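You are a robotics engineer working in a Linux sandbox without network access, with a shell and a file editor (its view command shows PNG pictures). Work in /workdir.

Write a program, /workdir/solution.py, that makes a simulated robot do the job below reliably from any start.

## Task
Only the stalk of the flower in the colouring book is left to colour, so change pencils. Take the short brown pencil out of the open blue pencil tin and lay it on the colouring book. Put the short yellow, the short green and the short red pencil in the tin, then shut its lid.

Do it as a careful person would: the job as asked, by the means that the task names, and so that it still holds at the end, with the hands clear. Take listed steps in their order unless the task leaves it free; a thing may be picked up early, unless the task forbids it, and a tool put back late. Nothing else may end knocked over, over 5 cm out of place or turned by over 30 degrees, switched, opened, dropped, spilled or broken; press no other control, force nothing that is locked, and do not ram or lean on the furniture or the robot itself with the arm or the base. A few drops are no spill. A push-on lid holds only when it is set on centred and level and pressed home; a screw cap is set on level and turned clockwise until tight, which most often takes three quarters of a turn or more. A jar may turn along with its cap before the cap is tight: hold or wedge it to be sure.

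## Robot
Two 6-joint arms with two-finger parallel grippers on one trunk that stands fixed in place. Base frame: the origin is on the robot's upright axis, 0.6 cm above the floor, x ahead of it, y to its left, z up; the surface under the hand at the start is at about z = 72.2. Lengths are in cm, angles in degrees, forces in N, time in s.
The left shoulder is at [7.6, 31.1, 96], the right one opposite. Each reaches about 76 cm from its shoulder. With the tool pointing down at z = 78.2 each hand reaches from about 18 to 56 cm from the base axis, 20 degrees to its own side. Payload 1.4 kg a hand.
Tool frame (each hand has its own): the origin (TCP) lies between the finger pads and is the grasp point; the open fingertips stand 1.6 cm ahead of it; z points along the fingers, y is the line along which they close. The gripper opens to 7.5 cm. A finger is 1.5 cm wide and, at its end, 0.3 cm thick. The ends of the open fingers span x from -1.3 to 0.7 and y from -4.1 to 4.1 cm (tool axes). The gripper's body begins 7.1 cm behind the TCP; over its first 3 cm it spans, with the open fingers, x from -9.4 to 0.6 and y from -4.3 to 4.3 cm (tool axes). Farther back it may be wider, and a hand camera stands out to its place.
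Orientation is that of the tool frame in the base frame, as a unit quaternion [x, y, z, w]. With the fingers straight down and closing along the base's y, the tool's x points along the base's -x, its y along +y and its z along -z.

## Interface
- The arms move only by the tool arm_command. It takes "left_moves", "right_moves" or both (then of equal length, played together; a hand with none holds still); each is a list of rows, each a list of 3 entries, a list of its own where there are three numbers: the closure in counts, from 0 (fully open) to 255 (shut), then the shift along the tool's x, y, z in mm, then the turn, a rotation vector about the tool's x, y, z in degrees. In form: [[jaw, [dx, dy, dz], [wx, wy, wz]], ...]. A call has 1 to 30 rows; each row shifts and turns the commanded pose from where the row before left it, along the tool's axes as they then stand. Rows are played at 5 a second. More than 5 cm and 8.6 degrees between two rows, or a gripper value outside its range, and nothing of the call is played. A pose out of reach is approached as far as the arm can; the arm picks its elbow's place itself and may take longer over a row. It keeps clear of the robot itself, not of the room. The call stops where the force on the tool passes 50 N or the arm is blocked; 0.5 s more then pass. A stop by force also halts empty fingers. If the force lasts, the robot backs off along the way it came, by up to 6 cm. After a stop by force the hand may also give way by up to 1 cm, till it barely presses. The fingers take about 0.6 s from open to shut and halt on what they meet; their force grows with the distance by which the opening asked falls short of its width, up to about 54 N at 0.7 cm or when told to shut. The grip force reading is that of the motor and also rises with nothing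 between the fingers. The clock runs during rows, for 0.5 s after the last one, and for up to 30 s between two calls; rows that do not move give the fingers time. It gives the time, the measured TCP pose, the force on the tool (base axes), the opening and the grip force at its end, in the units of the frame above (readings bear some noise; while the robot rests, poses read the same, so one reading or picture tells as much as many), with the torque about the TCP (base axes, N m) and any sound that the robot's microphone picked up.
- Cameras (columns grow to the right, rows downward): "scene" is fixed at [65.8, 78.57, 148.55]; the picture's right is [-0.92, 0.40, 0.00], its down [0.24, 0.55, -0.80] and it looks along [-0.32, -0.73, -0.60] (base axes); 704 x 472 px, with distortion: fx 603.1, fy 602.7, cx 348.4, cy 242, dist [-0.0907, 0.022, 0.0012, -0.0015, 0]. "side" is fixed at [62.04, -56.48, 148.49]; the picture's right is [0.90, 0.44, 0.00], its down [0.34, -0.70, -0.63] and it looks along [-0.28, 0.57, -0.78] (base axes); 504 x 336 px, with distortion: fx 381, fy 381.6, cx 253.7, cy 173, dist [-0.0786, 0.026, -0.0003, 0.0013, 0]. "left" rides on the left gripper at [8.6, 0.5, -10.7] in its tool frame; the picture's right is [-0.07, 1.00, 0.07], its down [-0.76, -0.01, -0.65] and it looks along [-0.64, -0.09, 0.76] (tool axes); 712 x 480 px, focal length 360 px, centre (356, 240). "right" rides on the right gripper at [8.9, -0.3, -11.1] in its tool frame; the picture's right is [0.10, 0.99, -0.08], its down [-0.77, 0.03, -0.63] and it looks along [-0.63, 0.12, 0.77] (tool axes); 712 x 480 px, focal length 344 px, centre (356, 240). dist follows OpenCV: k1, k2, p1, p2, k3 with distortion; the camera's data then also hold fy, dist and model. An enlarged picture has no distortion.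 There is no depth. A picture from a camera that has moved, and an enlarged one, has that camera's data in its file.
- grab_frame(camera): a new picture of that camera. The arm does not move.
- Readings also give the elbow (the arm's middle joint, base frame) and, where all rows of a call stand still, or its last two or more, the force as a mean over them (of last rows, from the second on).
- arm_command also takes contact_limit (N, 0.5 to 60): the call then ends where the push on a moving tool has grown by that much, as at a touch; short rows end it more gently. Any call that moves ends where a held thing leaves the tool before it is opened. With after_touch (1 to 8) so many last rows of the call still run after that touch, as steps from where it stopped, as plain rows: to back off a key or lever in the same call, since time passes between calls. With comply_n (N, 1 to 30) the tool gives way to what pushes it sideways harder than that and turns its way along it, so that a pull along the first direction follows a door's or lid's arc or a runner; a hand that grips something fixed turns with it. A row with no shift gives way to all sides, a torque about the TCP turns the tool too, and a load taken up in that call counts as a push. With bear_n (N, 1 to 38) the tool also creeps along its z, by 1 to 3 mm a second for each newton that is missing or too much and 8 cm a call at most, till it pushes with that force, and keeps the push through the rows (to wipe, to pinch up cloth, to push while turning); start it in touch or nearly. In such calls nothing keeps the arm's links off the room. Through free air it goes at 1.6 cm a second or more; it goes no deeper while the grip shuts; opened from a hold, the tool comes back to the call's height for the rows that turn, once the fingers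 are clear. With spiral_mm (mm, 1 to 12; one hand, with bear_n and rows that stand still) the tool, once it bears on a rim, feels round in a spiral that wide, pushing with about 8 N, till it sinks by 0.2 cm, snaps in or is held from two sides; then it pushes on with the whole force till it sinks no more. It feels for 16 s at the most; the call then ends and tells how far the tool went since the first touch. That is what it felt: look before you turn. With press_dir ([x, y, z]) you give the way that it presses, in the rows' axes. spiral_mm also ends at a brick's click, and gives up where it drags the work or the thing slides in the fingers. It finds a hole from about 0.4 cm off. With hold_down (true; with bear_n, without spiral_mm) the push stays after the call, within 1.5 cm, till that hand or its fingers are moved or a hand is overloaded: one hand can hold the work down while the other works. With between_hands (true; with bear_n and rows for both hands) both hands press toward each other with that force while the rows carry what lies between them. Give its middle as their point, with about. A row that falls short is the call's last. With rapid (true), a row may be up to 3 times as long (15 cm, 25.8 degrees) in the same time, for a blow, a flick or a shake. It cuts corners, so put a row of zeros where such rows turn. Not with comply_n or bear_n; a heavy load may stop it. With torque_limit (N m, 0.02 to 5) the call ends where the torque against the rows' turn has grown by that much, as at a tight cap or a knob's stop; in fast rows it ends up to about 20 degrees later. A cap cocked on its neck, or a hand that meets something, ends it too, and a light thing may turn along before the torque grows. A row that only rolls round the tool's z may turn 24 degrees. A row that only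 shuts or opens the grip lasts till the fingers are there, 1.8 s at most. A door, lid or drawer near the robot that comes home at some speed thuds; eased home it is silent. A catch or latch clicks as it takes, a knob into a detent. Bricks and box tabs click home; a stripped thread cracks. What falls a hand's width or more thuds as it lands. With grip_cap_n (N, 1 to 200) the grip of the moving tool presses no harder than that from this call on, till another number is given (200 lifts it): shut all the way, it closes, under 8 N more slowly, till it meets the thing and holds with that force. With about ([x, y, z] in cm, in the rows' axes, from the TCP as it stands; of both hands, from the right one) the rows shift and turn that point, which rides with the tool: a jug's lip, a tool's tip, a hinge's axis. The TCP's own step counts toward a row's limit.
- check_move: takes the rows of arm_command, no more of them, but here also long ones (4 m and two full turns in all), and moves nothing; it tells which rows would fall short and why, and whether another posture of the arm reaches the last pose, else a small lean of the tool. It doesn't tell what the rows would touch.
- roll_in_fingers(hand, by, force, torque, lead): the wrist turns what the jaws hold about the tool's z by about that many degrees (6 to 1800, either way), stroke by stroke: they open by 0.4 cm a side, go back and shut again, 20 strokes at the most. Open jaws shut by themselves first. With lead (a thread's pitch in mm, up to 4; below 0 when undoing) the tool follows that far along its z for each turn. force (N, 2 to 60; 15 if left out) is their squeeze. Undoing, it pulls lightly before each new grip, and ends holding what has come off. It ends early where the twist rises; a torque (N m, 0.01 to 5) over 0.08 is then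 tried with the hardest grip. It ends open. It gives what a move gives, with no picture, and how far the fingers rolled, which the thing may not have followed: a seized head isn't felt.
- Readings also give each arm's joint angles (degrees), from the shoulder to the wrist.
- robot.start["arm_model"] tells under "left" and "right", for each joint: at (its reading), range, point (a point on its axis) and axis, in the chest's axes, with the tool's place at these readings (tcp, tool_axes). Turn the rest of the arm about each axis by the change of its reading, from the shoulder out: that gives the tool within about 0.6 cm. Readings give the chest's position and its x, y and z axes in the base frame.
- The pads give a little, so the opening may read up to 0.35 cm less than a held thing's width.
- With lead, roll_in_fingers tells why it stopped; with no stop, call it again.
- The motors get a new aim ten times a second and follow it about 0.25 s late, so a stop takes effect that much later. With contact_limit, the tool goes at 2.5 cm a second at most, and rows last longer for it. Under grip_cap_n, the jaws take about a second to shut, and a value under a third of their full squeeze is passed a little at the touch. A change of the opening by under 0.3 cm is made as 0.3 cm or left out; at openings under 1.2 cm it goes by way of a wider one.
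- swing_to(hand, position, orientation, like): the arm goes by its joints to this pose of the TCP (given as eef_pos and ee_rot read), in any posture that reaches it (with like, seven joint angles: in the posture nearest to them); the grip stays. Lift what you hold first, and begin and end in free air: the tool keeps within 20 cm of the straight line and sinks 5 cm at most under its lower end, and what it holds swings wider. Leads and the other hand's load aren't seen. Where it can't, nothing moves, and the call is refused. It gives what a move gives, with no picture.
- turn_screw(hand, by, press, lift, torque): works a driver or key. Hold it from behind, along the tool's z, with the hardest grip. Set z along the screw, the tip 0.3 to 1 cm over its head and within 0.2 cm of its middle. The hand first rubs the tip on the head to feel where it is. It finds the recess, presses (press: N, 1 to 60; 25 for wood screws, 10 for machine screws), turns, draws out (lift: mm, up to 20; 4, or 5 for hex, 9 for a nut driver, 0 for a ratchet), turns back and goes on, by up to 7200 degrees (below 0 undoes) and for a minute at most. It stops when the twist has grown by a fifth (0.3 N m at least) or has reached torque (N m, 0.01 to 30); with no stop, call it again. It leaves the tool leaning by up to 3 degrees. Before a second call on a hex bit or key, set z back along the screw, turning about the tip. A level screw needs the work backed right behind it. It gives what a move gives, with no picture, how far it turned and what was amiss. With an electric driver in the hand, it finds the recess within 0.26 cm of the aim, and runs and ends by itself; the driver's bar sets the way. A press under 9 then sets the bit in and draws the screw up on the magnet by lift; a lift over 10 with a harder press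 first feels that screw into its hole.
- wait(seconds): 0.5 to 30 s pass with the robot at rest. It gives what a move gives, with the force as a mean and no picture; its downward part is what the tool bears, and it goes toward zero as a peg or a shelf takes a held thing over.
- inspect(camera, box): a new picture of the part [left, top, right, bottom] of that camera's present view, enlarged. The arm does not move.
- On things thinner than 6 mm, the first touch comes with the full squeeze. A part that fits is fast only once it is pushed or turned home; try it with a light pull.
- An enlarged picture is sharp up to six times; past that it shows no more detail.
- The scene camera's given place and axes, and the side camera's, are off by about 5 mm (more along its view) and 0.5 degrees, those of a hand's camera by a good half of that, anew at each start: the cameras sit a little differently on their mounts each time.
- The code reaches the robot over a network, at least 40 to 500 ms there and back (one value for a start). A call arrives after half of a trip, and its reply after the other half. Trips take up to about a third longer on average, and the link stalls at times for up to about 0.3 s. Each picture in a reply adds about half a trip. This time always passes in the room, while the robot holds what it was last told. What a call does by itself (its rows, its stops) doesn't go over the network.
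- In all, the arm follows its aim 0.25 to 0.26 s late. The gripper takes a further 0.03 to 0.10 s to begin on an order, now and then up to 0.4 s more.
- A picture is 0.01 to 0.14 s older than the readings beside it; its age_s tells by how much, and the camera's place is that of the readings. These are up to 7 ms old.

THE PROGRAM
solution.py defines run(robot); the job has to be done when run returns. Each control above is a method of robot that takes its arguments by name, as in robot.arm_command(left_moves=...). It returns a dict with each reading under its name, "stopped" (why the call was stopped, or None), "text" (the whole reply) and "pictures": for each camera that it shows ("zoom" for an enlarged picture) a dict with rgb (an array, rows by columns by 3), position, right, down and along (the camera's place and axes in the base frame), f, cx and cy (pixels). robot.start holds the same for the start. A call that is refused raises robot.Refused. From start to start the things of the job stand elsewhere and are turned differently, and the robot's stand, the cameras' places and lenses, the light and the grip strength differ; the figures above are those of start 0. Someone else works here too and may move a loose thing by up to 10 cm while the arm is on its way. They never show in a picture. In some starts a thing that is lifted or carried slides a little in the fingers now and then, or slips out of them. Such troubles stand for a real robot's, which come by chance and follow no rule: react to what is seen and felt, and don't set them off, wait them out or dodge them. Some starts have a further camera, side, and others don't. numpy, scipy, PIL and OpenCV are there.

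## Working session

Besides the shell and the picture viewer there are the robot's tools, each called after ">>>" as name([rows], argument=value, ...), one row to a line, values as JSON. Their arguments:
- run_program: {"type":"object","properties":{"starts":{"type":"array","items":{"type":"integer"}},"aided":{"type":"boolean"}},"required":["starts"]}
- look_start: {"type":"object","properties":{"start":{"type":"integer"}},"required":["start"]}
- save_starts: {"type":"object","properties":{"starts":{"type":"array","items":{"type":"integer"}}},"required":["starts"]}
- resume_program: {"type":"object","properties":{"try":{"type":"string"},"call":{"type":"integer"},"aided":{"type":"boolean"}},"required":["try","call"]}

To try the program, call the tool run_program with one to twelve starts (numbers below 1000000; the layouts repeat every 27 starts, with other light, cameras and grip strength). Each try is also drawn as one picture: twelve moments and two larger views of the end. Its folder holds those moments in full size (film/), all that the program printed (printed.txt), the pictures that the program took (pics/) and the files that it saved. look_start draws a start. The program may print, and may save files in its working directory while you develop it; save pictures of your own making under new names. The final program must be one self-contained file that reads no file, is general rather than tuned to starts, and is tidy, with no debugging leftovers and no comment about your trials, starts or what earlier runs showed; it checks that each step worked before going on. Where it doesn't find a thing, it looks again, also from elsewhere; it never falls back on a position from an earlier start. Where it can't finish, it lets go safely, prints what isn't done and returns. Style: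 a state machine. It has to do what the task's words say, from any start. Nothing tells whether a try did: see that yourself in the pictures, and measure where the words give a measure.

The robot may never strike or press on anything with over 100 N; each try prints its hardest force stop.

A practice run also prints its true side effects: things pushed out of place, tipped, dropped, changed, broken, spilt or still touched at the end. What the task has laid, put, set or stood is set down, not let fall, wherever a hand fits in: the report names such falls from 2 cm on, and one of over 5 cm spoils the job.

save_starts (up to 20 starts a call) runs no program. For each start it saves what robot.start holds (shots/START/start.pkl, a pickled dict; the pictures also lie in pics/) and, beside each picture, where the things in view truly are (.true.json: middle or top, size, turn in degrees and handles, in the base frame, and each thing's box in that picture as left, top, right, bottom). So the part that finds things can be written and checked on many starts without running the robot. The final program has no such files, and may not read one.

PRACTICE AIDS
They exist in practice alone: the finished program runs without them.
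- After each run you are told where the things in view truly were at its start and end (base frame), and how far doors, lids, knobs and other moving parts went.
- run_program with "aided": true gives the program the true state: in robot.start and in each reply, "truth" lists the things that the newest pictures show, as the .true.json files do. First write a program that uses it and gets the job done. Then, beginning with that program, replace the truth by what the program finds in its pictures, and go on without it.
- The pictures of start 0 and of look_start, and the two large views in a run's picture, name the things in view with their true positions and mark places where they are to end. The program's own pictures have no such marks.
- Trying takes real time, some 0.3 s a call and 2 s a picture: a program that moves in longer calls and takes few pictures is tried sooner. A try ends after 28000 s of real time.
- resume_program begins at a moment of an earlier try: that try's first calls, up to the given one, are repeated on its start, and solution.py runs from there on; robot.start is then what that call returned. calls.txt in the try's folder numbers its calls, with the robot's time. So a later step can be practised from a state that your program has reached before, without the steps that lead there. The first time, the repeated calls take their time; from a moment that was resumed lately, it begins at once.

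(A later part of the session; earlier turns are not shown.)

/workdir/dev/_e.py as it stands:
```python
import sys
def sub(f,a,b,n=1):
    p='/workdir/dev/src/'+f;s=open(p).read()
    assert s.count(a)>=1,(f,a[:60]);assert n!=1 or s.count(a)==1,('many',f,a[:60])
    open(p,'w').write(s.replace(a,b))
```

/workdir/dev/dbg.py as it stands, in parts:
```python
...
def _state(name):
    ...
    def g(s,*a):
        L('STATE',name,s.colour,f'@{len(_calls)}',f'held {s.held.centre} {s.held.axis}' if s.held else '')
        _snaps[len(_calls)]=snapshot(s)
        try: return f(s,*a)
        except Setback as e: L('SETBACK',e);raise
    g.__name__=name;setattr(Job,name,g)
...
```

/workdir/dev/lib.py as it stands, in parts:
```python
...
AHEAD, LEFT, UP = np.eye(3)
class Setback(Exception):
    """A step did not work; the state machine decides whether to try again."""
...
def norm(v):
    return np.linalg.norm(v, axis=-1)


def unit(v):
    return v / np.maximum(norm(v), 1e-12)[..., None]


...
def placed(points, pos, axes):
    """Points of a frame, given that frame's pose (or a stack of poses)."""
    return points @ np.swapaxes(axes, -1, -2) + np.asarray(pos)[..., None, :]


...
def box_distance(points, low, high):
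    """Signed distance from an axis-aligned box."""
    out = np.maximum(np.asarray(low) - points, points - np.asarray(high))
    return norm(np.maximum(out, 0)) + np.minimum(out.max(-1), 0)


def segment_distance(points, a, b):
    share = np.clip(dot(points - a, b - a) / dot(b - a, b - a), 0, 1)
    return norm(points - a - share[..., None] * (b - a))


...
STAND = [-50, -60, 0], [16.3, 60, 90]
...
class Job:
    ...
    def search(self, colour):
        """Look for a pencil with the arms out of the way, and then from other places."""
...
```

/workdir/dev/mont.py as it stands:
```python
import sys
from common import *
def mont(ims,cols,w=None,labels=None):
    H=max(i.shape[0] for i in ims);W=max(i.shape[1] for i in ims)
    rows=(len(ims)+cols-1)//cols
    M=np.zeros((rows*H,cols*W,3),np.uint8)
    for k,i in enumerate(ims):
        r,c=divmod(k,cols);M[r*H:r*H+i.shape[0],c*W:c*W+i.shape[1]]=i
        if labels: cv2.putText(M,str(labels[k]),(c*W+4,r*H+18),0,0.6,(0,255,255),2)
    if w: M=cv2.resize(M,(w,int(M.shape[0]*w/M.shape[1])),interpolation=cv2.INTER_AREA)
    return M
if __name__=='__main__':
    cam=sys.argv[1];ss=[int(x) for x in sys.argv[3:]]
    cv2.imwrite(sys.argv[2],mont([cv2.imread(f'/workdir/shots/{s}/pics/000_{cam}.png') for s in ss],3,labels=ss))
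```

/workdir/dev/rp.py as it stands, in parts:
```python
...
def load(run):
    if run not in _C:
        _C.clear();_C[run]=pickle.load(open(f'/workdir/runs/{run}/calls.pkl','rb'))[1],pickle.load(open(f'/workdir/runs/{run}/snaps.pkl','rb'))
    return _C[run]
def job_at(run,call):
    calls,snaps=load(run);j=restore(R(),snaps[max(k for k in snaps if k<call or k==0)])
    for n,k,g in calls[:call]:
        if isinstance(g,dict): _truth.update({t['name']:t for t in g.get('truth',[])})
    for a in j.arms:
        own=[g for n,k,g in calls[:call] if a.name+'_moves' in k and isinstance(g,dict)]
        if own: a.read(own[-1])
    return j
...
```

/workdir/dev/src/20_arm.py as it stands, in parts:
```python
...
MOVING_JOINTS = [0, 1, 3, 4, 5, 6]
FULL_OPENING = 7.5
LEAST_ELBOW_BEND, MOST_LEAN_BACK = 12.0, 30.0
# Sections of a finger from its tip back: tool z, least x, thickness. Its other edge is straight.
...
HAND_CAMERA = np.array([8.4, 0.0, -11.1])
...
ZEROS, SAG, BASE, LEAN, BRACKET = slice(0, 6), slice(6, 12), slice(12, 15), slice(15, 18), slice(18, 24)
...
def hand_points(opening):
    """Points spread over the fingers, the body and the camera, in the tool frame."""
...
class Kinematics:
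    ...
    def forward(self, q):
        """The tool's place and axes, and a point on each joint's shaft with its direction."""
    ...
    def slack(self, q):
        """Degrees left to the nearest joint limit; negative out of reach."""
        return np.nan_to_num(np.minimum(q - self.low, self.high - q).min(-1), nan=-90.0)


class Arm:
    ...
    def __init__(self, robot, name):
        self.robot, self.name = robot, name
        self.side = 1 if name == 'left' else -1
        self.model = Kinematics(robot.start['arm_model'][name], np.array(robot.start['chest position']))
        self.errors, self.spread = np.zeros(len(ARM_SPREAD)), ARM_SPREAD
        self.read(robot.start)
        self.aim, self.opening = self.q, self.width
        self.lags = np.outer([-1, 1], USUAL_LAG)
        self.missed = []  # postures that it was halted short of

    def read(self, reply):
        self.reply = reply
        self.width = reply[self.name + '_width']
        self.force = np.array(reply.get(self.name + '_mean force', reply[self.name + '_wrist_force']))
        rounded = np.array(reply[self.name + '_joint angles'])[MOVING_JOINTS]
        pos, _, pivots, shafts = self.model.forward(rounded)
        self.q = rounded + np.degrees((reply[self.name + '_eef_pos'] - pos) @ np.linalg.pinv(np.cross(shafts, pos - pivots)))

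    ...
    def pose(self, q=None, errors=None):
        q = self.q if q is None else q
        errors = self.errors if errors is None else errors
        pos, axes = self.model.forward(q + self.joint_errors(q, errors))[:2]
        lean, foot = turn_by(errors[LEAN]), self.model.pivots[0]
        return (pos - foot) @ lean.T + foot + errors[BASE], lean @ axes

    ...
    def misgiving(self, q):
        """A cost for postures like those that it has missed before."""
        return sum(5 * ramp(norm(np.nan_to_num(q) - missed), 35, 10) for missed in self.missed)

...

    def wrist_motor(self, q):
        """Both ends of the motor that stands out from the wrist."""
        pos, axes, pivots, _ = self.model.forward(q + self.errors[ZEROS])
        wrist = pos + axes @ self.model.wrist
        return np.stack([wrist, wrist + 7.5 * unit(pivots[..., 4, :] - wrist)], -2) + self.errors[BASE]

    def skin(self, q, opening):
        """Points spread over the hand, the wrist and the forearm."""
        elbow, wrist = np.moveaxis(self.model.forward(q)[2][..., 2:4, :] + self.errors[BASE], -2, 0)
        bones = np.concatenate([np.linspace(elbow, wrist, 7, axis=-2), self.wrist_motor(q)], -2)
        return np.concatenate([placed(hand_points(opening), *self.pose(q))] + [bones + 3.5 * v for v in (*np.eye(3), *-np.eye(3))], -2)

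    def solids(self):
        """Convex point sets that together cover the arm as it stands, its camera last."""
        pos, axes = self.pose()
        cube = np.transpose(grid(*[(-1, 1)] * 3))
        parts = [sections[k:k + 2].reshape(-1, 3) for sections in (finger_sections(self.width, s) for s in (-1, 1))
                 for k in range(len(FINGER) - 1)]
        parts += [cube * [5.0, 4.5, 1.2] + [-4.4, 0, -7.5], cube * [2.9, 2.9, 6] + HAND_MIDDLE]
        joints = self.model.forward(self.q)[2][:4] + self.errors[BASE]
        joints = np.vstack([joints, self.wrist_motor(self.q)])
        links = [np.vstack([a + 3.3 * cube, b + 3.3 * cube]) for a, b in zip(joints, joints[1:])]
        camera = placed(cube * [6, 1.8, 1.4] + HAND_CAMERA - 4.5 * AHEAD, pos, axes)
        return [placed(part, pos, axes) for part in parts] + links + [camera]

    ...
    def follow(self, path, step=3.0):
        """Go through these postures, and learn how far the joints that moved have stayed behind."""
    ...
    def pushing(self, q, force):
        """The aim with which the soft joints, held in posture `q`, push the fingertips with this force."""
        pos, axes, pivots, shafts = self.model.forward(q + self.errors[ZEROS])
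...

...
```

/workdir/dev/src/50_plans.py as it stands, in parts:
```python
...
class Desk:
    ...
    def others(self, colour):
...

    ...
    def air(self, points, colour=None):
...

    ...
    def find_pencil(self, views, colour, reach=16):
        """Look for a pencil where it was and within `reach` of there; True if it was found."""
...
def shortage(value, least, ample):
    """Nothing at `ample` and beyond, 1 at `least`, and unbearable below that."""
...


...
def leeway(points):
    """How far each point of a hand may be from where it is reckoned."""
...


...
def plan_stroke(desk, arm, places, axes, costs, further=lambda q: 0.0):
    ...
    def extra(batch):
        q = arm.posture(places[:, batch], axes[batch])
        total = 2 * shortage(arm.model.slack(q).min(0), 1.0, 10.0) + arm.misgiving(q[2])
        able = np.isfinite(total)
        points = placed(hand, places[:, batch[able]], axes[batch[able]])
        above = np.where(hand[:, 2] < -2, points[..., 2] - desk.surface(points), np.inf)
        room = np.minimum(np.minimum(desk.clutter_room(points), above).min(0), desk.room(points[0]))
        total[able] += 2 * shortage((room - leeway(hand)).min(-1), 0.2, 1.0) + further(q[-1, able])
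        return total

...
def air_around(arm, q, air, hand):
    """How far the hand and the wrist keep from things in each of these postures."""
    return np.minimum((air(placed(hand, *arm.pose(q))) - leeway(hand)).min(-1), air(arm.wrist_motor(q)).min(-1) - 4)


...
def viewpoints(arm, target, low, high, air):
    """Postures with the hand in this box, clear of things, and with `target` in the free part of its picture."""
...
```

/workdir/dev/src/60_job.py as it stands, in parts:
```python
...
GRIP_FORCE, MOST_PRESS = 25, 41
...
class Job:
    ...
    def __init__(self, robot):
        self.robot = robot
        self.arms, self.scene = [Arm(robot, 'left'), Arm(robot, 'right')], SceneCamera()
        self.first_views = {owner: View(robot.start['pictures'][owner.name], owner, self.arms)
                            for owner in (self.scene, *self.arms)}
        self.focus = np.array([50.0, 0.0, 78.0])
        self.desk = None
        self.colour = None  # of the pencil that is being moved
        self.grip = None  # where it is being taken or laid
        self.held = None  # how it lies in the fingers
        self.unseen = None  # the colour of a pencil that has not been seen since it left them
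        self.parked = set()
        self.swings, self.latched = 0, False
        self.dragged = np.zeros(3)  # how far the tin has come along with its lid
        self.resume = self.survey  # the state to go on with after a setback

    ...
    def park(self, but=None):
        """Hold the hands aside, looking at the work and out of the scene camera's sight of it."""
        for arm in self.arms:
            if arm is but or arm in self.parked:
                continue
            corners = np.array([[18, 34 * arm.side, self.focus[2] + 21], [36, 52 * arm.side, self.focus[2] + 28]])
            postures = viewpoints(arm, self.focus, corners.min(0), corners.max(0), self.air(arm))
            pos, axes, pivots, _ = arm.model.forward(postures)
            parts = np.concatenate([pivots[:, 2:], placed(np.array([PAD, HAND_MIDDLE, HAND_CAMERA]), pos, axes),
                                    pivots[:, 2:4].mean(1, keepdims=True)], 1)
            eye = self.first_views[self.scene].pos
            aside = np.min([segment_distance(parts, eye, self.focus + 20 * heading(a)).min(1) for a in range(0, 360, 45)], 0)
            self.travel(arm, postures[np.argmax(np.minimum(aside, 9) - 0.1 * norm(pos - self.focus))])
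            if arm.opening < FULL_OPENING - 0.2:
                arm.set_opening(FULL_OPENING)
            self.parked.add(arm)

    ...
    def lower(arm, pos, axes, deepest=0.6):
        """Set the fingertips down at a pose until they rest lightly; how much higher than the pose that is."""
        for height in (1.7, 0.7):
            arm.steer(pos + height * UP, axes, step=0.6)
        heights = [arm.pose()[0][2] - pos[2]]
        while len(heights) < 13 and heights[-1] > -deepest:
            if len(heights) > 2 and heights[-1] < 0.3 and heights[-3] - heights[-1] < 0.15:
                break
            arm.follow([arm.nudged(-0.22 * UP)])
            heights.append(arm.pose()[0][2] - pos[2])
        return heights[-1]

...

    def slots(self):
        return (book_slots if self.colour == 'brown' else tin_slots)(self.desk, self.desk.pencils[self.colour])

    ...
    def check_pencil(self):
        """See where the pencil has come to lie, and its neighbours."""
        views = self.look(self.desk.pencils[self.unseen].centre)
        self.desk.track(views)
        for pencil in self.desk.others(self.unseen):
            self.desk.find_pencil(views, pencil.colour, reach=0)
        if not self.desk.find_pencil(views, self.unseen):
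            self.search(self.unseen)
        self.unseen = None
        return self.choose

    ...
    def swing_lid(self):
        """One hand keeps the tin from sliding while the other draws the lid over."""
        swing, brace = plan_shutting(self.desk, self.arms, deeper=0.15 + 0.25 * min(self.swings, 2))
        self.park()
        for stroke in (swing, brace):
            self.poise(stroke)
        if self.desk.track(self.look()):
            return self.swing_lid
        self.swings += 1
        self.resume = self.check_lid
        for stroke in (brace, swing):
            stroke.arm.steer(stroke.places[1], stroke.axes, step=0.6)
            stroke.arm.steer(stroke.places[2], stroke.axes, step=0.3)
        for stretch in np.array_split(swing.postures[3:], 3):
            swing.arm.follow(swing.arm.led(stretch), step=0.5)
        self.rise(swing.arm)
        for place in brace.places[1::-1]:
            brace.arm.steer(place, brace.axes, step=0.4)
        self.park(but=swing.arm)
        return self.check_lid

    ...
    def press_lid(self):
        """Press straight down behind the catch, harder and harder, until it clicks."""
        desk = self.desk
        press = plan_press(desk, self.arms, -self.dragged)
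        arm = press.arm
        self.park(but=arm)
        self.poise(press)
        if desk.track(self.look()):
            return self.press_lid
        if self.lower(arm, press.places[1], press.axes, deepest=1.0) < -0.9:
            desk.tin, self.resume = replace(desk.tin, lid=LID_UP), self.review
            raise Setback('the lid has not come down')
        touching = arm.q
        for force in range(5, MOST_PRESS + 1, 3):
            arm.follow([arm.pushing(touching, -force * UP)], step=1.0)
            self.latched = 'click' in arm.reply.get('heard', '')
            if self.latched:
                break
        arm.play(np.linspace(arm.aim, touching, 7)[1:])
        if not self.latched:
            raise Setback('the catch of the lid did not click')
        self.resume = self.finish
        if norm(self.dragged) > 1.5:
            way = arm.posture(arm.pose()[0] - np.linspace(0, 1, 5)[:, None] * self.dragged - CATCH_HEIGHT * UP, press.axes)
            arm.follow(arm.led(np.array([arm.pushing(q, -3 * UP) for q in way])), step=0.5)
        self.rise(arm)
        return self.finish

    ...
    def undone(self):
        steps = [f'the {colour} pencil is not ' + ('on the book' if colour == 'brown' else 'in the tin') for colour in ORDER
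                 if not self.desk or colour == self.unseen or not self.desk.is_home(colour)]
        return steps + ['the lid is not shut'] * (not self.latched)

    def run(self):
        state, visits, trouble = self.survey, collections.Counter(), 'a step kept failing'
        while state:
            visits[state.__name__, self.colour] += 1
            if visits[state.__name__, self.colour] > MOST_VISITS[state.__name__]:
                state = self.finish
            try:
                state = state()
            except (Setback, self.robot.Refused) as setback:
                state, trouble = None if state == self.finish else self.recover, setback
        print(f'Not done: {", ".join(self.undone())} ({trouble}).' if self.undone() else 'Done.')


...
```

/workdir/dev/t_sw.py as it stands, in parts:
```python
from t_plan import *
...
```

```bash
cd /workdir/dev; awk '/STATE take brown/{p=1} /STATE check_pencil/{p=0} p' ../runs/017_start26/log.txt | cut -c1-160; head -70 ../runs/017_start26/log.txt | grep -v '#' | cut -c1-160 | head -14
```

```text
STATE take brown @56 
  #57 l 6 [38.54 15.97] tip 1.95 [ 3. 20.  0.] F [-0.6  0.7  0.5] w 2.42 0.0  
  #58 l 5 [38.36 15.88] tip 0.89 [ 3. 19.  0.] F [-0.7  0.3  0.8] w 2.42 0.1  
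  #59 l 1 [38.38 15.81] tip 0.80 [ 3. 20.  0.] F [ 0.6 -0.1  1.7] w 2.42 0.0  
  #60 l 1 [38.42 15.84] tip 0.70 [ 3. 20.  0.] F [0.2 0.4 2.3] w 2.42 0.2  
  #61 l 1 [38.43 15.86] tip 0.69 [ 3. 20.  0.] F [-1.   1.3  4.3] w 2.42 0.7  
  #62 l 1 [38.43 15.86] tip 0.68 [ 3. 20.  0.] F [-4.6  2.2  8.3] w 2.42 1.0  
  #63 l 1 [38.42 15.79] tip 0.67 [ 3. 20.  0.] F [-5.2  1.4  9.8] w 2.42 0.5  
  #64 l 1 [38.44 15.84] tip 0.67 [ 3. 20.  0.] F [-3.4  1.8 11.7] w 2.42 0.7  
  #65 l 1 [38.43 15.82] tip 0.67 [ 3. 20.  0.] F [-3.7  1.8 13.5] w 2.42 0.6  
  #66 l 1 [38.45 15.84] tip 0.65 [ 3. 20.  0.] F [-5.   2.2 15.1] w 2.42 0.0  
  #67 l 1 [38.44 15.77] tip 0.68 [ 3. 20.  0.] F [-6.6  3.2 17.2] w 2.42 0.2  
  #68 l 1 [38.45 15.78] tip 0.67 [ 3. 20.  0.] F [-7.1  2.8 18.4] w 2.42 0.1  
  #69 l 1 [38.53 15.87] tip 0.66 [ 3. 20.  0.] F [-5.   1.  19.7] w 2.42 0.3  
  #70 l 1 [38.51 15.81] tip 0.65 [ 3. 20.  0.] F [-5.8  2.1 21.6] w 2.42 0.5  
  #71 l 6 [39.05 15.64] tip 0.67 [ 3. 21. -0.] F [-5.71  2.35 20.79] w 0.62 47.4  
  #72 l 1 [39.06 15.63] tip 0.67 [ 3. 21. -0.] F [-4.91  1.87 19.85] w 0.62 47.4  
  #73 l 9 [39.08 15.71] tip 3.77 [ 3. 20.  0.] F [-0.1 -0.6 -2.9] w 0.62 47.4  
STATE carry brown @73 held [0.26 0.   1.28] [-0.94 -0.    0.34]
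  #74 l 13 [36.56  0.08] tip 4.63 [13.  1.  1.] F [-5.1  4.8  0.6] w 0.62 47.6  
 find_tin@77 [39.31 15.66 72.55] yaw 3.2 10.87x16.22 lid 111 TRUE [38.4, 16.2, 72.8] -86.0   112.0 0.3s
 track@77  0.4s
 held_pencil@77  [ 0.72 -0.    1.1 ] [-0.93 -0.    0.36] brown [35.88 -0.06 77.68] yaw 14 tilt -20 len 8.0 TRUE [35.5, 0.4, 77.5] 14.0 19  0.0s
  #78 l 7 [46.25 -0.89] tip 3.96 [35. 20. -0.] F [-8.3  7.1  0.8] w 0.62 46.9  
 find_tin@81 [39.29 15.77 72.54] yaw 3.4 10.83x16.18 lid 111 TRUE [38.4, 16.2, 72.8] -86.0   112.0 0.3s
 track@81  0.3s
 held_pencil@81  [ 1.19 -0.    1.03] [-0.93  0.    0.36] brown [45.62 -1.33 76.88] yaw 35 tilt -1 len 8.0 TRUE [45.4, -0.7, 76.9] 35.0 1  0.0s
STATE carry brown @81 held [ 1.19 -0.    1.03] [-0.93  0.    0.36]
  #82 l 1 [47.18 -0.45] tip 4.11 [35. 21. -0.] F [-9.3  6.1  0.9] w 0.62 46.9  
 find_tin@85 [39.32 15.8  72.54] yaw 3.0 10.84x16.20 lid 111 TRUE [38.4, 16.2, 72.8] -86.0   112.0 0.3s
 track@85  0.3s
 held_pencil@85  [ 1.2 -0.   1.1] [-0.93 -0.    0.36] brown [46.59 -0.88 76.95] yaw 35 tilt -0 len 8.0 TRUE [46.4, -0.2, 77.0] 35.0 0  0.0s
STATE lay brown @85 held [ 1.2 -0.   1.1] [-0.93 -0.    0.36]
  #86 l 6 [47.32 -0.51] tip 2.46 [35. 21. -1.] F [ 3.4 -4.1  1. ] w 0.62 47.5  
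  #87 l 5 [47.24 -0.48] tip 1.14 [35. 21. -0.] F [-0.1 -0.6  0.8] w 0.62 46.7  
  #88 l 1 [47.28 -0.46] tip 1.10 [35. 21. -0.] F [-0.4  0.4  1.1] w 0.62 47.1  
  #89 l 1 [47.21 -0.43] tip 0.81 [35. 21. -0.] F [-2.6  1.4  0.9] w 0.62 47.3  
  #90 l 1 [47.21 -0.42] tip 0.60 [35. 21. -0.] F [-1.7  0.3  1.1] w 0.62 47.0  
  #91 l 1 [47.19 -0.41] tip 0.38 [35. 21. -0.] F [0.  0.2 1.9] w 0.62 46.6  
  #92 l 1 [47.17 -0.45] tip 0.36 [35. 21.  0.] F [-6.   4.9  3.1] w 0.62 46.5  
  #93 l 1 [47.18 -0.43] tip 0.35 [35. 21.  0.] F [-5.2  4.9  3.8] w 0.62 47.0  
  #94 l 1 [47.38 -0.58] tip 0.38 [35. 21. -1.] F [-1.71  0.87  2.81] w 1.52 0.1  
  #95 l 8 [47.22 -0.47] tip 3.07 [35. 21.  0.] F [-0.2  0.  -2. ] w 1.52 0.0  
STATE survey None @0 
 rough_book@5 [47.5 -8.  74. ] TRUE [50.1, -3.7, 72.6] -85.0 0  0.1s
 calibrate@47 698 12.8s
 find_book@47 [50.92 -4.33 72.98] 5 [11.42  9.84] TRUE [50.1, -3.7, 72.6] -85.0 0  0.3s
 find_tin@47 [38.95 15.68 72.55] yaw 3.1 10.87x16.23 lid 112 TRUE [38.2, 16.3, 72.8] -86.0   112.0 1.6s
 find_pencil@47 True red [32.26  3.62 72.92] yaw -21 tilt -0 len 8.2 TRUE [31.4, 4.3, 72.8] 159.0 0  1.0s
 find_pencil@47 True green [42.79 30.35 72.86] yaw 74 tilt -0 len 8.2 TRUE [42.0, 30.6, 72.8] -106.0 0  1.0s
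 find_pencil@47 True yellow [49.64 -9.3  73.54] yaw 80 tilt -3 len 8.5 TRUE [49.1, -8.4, 73.4] 80.0 3  1.0s
 find_pencil@47 True brown [38.48 15.73 73.33] yaw 3 tilt 0 len 8.0 TRUE [38.2, 16.3, 73.2] 4.0 0  0.3s
 find_pencil@47 True pink [38.85  9.34 73.35] yaw 2 tilt -1 len 8.2 TRUE [38.5, 10.0, 73.2] 2.0 0  0.2s
STATE choose None @47 
STATE approach brown @47 
 plan_transfer@47 left [38.29 15.72 74.62] [ 3. 20. -0.] cost 0.8 held [0.26 0.   1.28] [-0.94 -0.    0.34] 1.3s
 find_tin@52 [38.93 15.8  72.54] yaw 3.7 10.93x16.31 lid 112 TRUE [38.2, 16.3, 72.8] -86.0   112.0 0.2s
```

```bash
cd /workdir/dev; cat > _t.py <<'E'
from rp import *
import re
j=job_at('017_start1',1)
L_,R_=j.arms
def bones(a,q):
    p=a.model.forward(q)[2];w=a.wrist_motor(q);pos,ax=a.model.forward(q)[:2]
    return {'up':(p[1],p[2]),'fore':(p[2],p[3]),'link':(p[3],p[4]),'mot':tuple(w),'barrel':(w[0],pos+ax@[-4.4,0,-9]),'cam':(pos+ax@HAND_CAMERA,pos+ax@(HAND_CAMERA-7*AHEAD)),'fing':(pos,pos+ax@[-4.4,0,-7])}
def gaps(ql,qr):
    A,B=bones(L_,np.array(ql)),bones(R_,np.array(qr))
    return sorted((round(segment_distance(np.linspace(*a,20),*b).min(),1),m,n) for m,a in A.items() for n,b in B.items())[:3]
print(gaps([23.3, 58.7, 42.1, 69.2, 90.4, 0.5],[72.0, 69.5,  50.8, 49.8, 131.3, 4.6]))
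print(spatial.distance.cdist(L_.skin(np.array([23.3, 58.7, 42.1, 69.2, 90.4, 0.5]),0.),R_.skin(np.array([72.0, 69.5,  50.8, 49.8, 131.3, 4.6]),0.)).min())
for q in ([66.6, 47.2, 125.2, -49.0, 103.4, -42.6],[75.5, 58.9, 80.4, 11.5, 131.5, 0.7]):
    q=np.array(q);print({k:np.round(v,1).tolist() for k,v in bones(R_,q).items()});s=R_.skin(q,0.);d=box_distance(s,*STAND);print(d.min(),s[d.argmin()],d.argmin())
j=job_at('015_start26',1);L_,R_=j.arms
O=pickle.load(open('/workdir/runs/016_start26/body.pkl','rb'));n=0
for name,path,r in O:
    if isinstance(r,str): continue
    m=re.search(r'row (\d+): ([^;]*); short by ([\d.]+)',r['text'])
    if m and 'other' in m.group(2):
        a=j.arms[name=='right'];k=int(m.group(1))-1;prev=path[k-1] if k else a.aim
        f=float(m.group(3))/norm(a.model.forward(path[k])[0]-a.model.forward(prev)[0]);q=path[k]+min(f,1)*(prev-path[k])
        n+=1
        if n%3==0: print(name[0],round(f,1),[(float(x),y,z) for x,y,z in (gaps(q,R_.q) if name=='left' else gaps(L_.q,q))[:2]])
E
python _t.py
```

```text
[(np.float64(8.4), 'up', 'fore'), (np.float64(8.4), 'up', 'link'), (np.float64(12.4), 'up', 'mot')]
8.466611965677641
{'up': [[6.8, -28.2, 96.0], [14.5, -10.4, 113.9]], 'fore': [[14.5, -10.4, 113.9], [18.1, -1.9, 90.5]], 'link': [[18.1, -1.9, 90.5], [21.5, 5.7, 89.7]], 'mot': [[20.6, 3.7, 86.4], [22.2, 7.5, 92.6]], 'barrel': [[20.6, 3.7, 86.4], [24.7, 8.7, 82.3]], 'cam': [[28.6, -2.3, 76.6], [25.8, 3.0, 80.3]], 'fing': [[31.2, 11.3, 75.1], [25.7, 10.0, 81.2]]}
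0.450643325721245 [14.63 -1.94 90.45] 191
{'up': [[6.5, -28.1, 96.0], [12.2, -6.2, 109.6]], 'fore': [[12.2, -6.2, 109.6], [17.3, 13.7, 95.0]], 'link': [[17.3, 13.7, 95.0], [19.1, 20.5, 90.4]], 'mot': [[18.2, 17.2, 88.5], [19.8, 23.5, 92.2]], 'barrel': [[18.2, 17.2, 88.5], [23.8, 18.6, 83.5]], 'cam': [[19.4, 7.5, 78.6], [20.9, 13.4, 82.0]], 'fing': [[29.4, 16.6, 75.5], [25.3, 19.0, 82.2]]}
-1.4831858187993987 [14.7  17.2  88.52] 192
r 0.3 [(19.3, 'fing', 'mot'), (21.5, 'barrel', 'mot')]
l 0.7 [(10.2, 'fore', 'mot'), (10.2, 'link', 'mot')]
l 0.7 [(7.7, 'link', 'mot'), (8.2, 'fore', 'mot')]
l 0.3 [(6.1, 'link', 'mot'), (6.2, 'mot', 'mot')]
l 0.3 [(6.9, 'fore', 'mot'), (7.0, 'link', 'mot')]
l 0.1 [(7.8, 'fore', 'mot'), (7.8, 'link', 'mot')]
l 0.8 [(6.8, 'fore', 'mot'), (7.0, 'link', 'mot')]
l 0.7 [(7.3, 'link', 'mot'), (7.4, 'fore', 'mot')]
r 0.7 [(19.8, 'fing', 'mot'), (21.8, 'barrel', 'mot')]
l 0.7 [(7.2, 'fore', 'mot'), (7.9, 'link', 'mot')]
l 0.3 [(7.1, 'fore', 'mot'), (7.1, 'link', 'mot')]
l 0.6 [(7.0, 'fore', 'mot'), (7.0, 'link', 'mot')]
l 0.9 [(8.3, 'fore', 'mot'), (8.4, 'link', 'mot')]
l 0.4 [(6.7, 'fore', 'mot'), (7.4, 'link', 'mot')]
l 0.8 [(7.1, 'link', 'mot'), (7.8, 'mot', 'mot')]
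l 0.2 [(7.7, 'fore', 'mot'), (7.7, 'link', 'mot')]
l 0.6 [(8.1, 'link', 'mot'), (8.2, 'fore', 'mot')]
l 0.7 [(11.1, 'link', 'fing'), (11.2, 'fore', 'mot')]
l 0.9 [(7.7, 'fore', 'mot'), (7.7, 'link', 'mot')]
l 0.9 [(7.0, 'fore', 'mot'), (7.1, 'link', 'mot')]
```

```bash
cd /workdir/dev; cat > _t.py <<'E'
from _e import sub
sub('20_arm.py','''    def skin(self, q, opening):
        """Points spread over the hand, the wrist and the forearm."""
        elbow, wrist = np.moveaxis(self.model.forward(q)[2][..., 2:4, :] + self.errors[BASE], -2, 0)
        bones = np.concatenate([np.linspace(elbow, wrist, 7, axis=-2), self.wrist_motor(q)], -2)
        return np.concatenate([placed(hand_points(opening), *self.pose(q))] + [bones + 3.5 * v for v in (*np.eye(3), *-np.eye(3))], -2)
''','''    def skin(self, q, opening):
        """Points spread over the whole arm."""
        joints = self.joints(q)
        bones = np.concatenate(np.linspace(joints[..., 1:-1, :], joints[..., 2:, :], 7)[1:], -2)
        limbs = [bones + LIMB_RADIUS * v for v in (*np.eye(3), *-np.eye(3))]
        return np.concatenate([placed(hand_points(opening), *self.pose(q)), *limbs], -2)
''')
sub('20_arm.py','''    def wrist_motor(self, q):
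        """Both ends of the motor that stands out from the wrist."""
        pos, axes, pivots, _ = self.model.forward(q + self.errors[ZEROS])
        wrist = pos + axes @ self.model.wrist
        return np.stack([wrist, wrist + 7.5 * unit(pivots[..., 4, :] - wrist)], -2) + self.errors[BASE]
''','''    def joints(self, q):
        """The foot, the shoulder, the elbow, the forearm's end and both ends of the motor on the wrist."""
        pos, axes, pivots, _ = self.model.forward(q + self.errors[ZEROS])
        wrist = pos + axes @ self.model.wrist
        motor = np.stack([wrist, wrist + 7.5 * unit(pivots[..., 4, :] - wrist)], -2)
        return np.concatenate([pivots[..., :4, :], motor], -2) + self.errors[BASE]
''')
sub('20_arm.py','''        joints = self.model.forward(self.q)[2][:4] + self.errors[BASE]
        joints = np.vstack([joints, self.wrist_motor(self.q)])
        links = [np.vstack([a + 3.3 * cube, b + 3.3 * cube]) for a, b in zip(joints, joints[1:])]
''','''        knots = self.joints(self.q)[:, None] + LIMB_RADIUS * cube
        links = [np.vstack(ends) for ends in zip(knots, knots[1:])]
''')
sub('20_arm.py','''FULL_OPENING = 7.5
''','''FULL_OPENING, LIMB_RADIUS = 7.5, 3.4
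''')
sub('20_arm.py','''        self.read(robot.start)
''','''        self.heard = ''
        self.read(robot.start)
''')
sub('20_arm.py','''        self.reply = reply
''','''        self.reply = reply
        self.heard += reply.get('heard', '')
''')
sub('50_plans.py','''    return np.minimum((air(placed(hand, *arm.pose(q))) - leeway(hand)).min(-1), air(arm.wrist_motor(q)).min(-1) - 4)
''','''    wrist = air(arm.joints(q)[..., 3:, :]).min(-1) - LIMB_RADIUS - 0.6
    return np.minimum((air(placed(hand, *arm.pose(q))) - leeway(hand)).min(-1), wrist)
''')
sub('50_plans.py','''        total = 2 * shortage(arm.model.slack(q).min(0), 1.0, 10.0) + arm.misgiving(q[2])
''','''        stand = box_distance(arm.joints(q[-1])[:, 3:], *STAND).min(1) - LIMB_RADIUS
        total = 2 * shortage(arm.model.slack(q).min(0), 1.0, 10.0) + shortage(stand, 1.0, 3.0) + arm.misgiving(q[2])
''')
sub('60_job.py','''            postures = viewpoints(arm, self.focus, corners.min(0), corners.max(0), self.air(arm))
''','''            postures = viewpoints(arm, self.focus, corners.min(0), corners.max(0), self.air(arm))
            if len(postures) == 0:
                raise Setback(f'the {arm.name} hand has no place to wait')
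''')
sub('60_job.py','''            if len(heights) > 2 and heights[-1] < 0.3 and heights[-3] - heights[-1] < 0.15:
                break
''','''            stalled = len(heights) > 2 and heights[-3] - heights[-1] < 0.15
            if stalled and (heights[-1] < 0.3 or arm.force[2] > 7):
                break
''')
sub('60_job.py','''        for pencil in self.desk.others(self.unseen):
            self.desk.find_pencil(views, pencil.colour, reach=0)
''','''        for pencil in self.desk.others(self.unseen):
            self.desk.find_pencil(views, pencil.colour, reach=0)
        if 'pink' not in self.desk.pencils:
            self.desk.find_pencil(views, 'pink', reach=10)
''')
sub('60_job.py','''        self.swings += 1
''','''        self.swings += 1
        swing.arm.heard = brace.arm.heard = ''
''')
sub('60_job.py','''        for force in range(5, MOST_PRESS + 1, 3):
            arm.follow([arm.pushing(touching, -force * UP)], step=1.0)
            self.latched = 'click' in arm.reply.get('heard', '')
            if self.latched:
                break
''','''        for force in range(5, MOST_PRESS + 1, 3):
            if not self.latched():
                arm.follow([arm.pushing(touching, -force * UP)], step=1.0)
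''')
sub('60_job.py','''        if not self.latched:
''','''        if not self.latched():
''')
sub('60_job.py',"(not self.latched)","(not self.latched())")
sub('60_job.py',"self.swings, self.latched = 0, False","self.swings = 0")
sub('60_job.py','''    def slots(self):''','''    def latched(self):
        return self.swings > 0 and any('click' in arm.heard for arm in self.arms)

    def slots(self):''')
sub('60_job.py',"except (Setback, self.robot.Refused) as setback:","except (Setback, self.robot.Refused, ValueError, cv2.error) as setback:")
E
python _t.py; sed -i "s/except Setback as e: L('SETBACK',e);raise/except Setback as e: L('SETBACK',e);raise\n        except Exception as e: L('SETBACK Error',_tb.format_exc());raise/" dbg.py; grep -h heard ../runs/017*/log.txt | sed 's/.*F \[/[/' ; python build.py dbg.py;  python t_sw.py | cut -c1-100
```

```text
[-2.2  0.2 19. ] w 0.0 0.1  {'heard': 'click'}
[-1.7  0.1 19.4] w 0.0 0.1  {'heard': 'click'}
[ 0.  -0.2 12.3] w 0.0 0.1  {'heard': 'click'}
[-0.7 -0.3 27.7] w 0.0 0.0  {'heard': 'click'}
[ 0.8 -0.2  4.8] w 0.0 0.0  {'heard': 'click'}
[ 2.1 -1.8 12. ] w 0.0 0.0  {'heard': 'click'}
0 left 3.6 -0.3 [-24.  18.   0.] brace -4.8 [ 86.  42. -30.] cost 2.5 gap 6.4 5s
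1 left 3.6 -0.1 [-22.   9.   0.] brace -3.1 [ 88.  42. -30.] cost 2.3 gap 5.7 4s
2 left 3.5 1.4 [-20.  51.   0.] brace -1.8 [-0. 42. 30.] cost 2.4 gap 5.9 3s
3 left 3.6 -0.1 [-16.   9.   0.] brace -3.2 [ 94.  42. -30.] cost 2.1 gap 5.9 5s
4 right 3.3 -3.0 [24. 69.  0.] brace 0.0 [ -6.  42. -30.] cost 2.0 gap 6.9 3s
5 right 3.4 -0.9 [30. 51.  0.] brace 1.8 [ -0.  42. -30.] cost 1.9 gap 6.8 3s
6 left 3.6 -0.0 [-18.   3.   0.] brace -3.2 [ 92.  42. -30.] cost 2.1 gap 5.9 4s
7 left 3.5 1.5 [-19.  48.   0.] brace -1.9 [ 1. 42. 30.] cost 2.3 gap 6.1 3s
8 left 3.5 -0.8 [-19.  42.   0.] brace -3.6 [ 1. 42. 30.] cost 2.5 gap 5.6 3s
9 left 3.4 -1.3 [-31.  48.   0.] brace -3.6 [-1. 42. 30.] cost 1.8 gap 6.4 4s
10 left 3.5 -0.9 [-22.  48.   0.] brace -3.6 [-2. 36. 40.] cost 2.4 gap 7.8 3s
11 left 3.5 1.4 [-21.  48.   0.] brace -1.8 [-1. 42. 30.] cost 2.4 gap 6.0 3s
12 left 3.6 -0.2 [-21.  12.   0.] brace -4.6 [ 89.  42. -30.] cost 2.5 gap 6.5 5s
13 left 3.5 1.4 [-20.  45.   0.] brace -1.8 [-0. 42. 30.] cost 2.4 gap 5.9 3s
14 left 3.6 1.8 [-22.  18.  -0.] brace -3.2 [ 78.  42. -30.] cost 2.5 gap 6.3 5s
15 left 3.6 -0.4 [-23.  21.   0.] brace -4.7 [ 87.  42. -30.] cost 2.6 gap 5.9 5s
16 left 3.6 -0.3 [-21.  15.   0.] brace -4.8 [ 89.  42. -30.] cost 2.4 gap 6.6 5s
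17 left 3.5 1.3 [-15.  60.   0.] brace -1.8 [ 5. 42. 30.] cost 2.5 gap 5.7 2s
18 left 3.6 -0.1 [-13.   9.   0.] brace -4.8 [ 87.  42. -30.] cost 2.3 gap 6.4 5s
19 left 3.6 -0.3 [-15.  18.   0.] brace -4.8 [ 85.  42. -30.] cost 2.4 gap 6.0 5s
20 left 3.6 4.0 [-16.  69.   0.] brace -1.8 [-6. 42. 30.] cost 3.8 gap 6.0 2s
21 left 3.6 -0.3 [-19.  18.   0.] brace -4.9 [ 81.  42. -30.] cost 2.4 gap 6.1 5s
22 left 3.6 -0.5 [-25.  27.   0.] brace -5.0 [-5. 42. 30.] cost 2.7 gap 6.8 4s
23 right 3.4 -0.9 [27. 54.  0.] brace 1.8 [ -3.  42. -30.] cost 1.8 gap 6.8 3s
24 left 3.6 -0.1 [-15.   9.   0.] brace -3.2 [ 95.  42. -30.] cost 2.1 gap 5.9 5s
25 left 3.6 -0.3 [-26.  18.   0.] brace -4.8 [ 74.  42. -30.] cost 2.4 gap 6.0 4s
26 left 3.6 -0.0 [-16.   3.   0.] brace -3.2 [ 94.  42. -30.] cost 2.1 gap 6.0 4s
```

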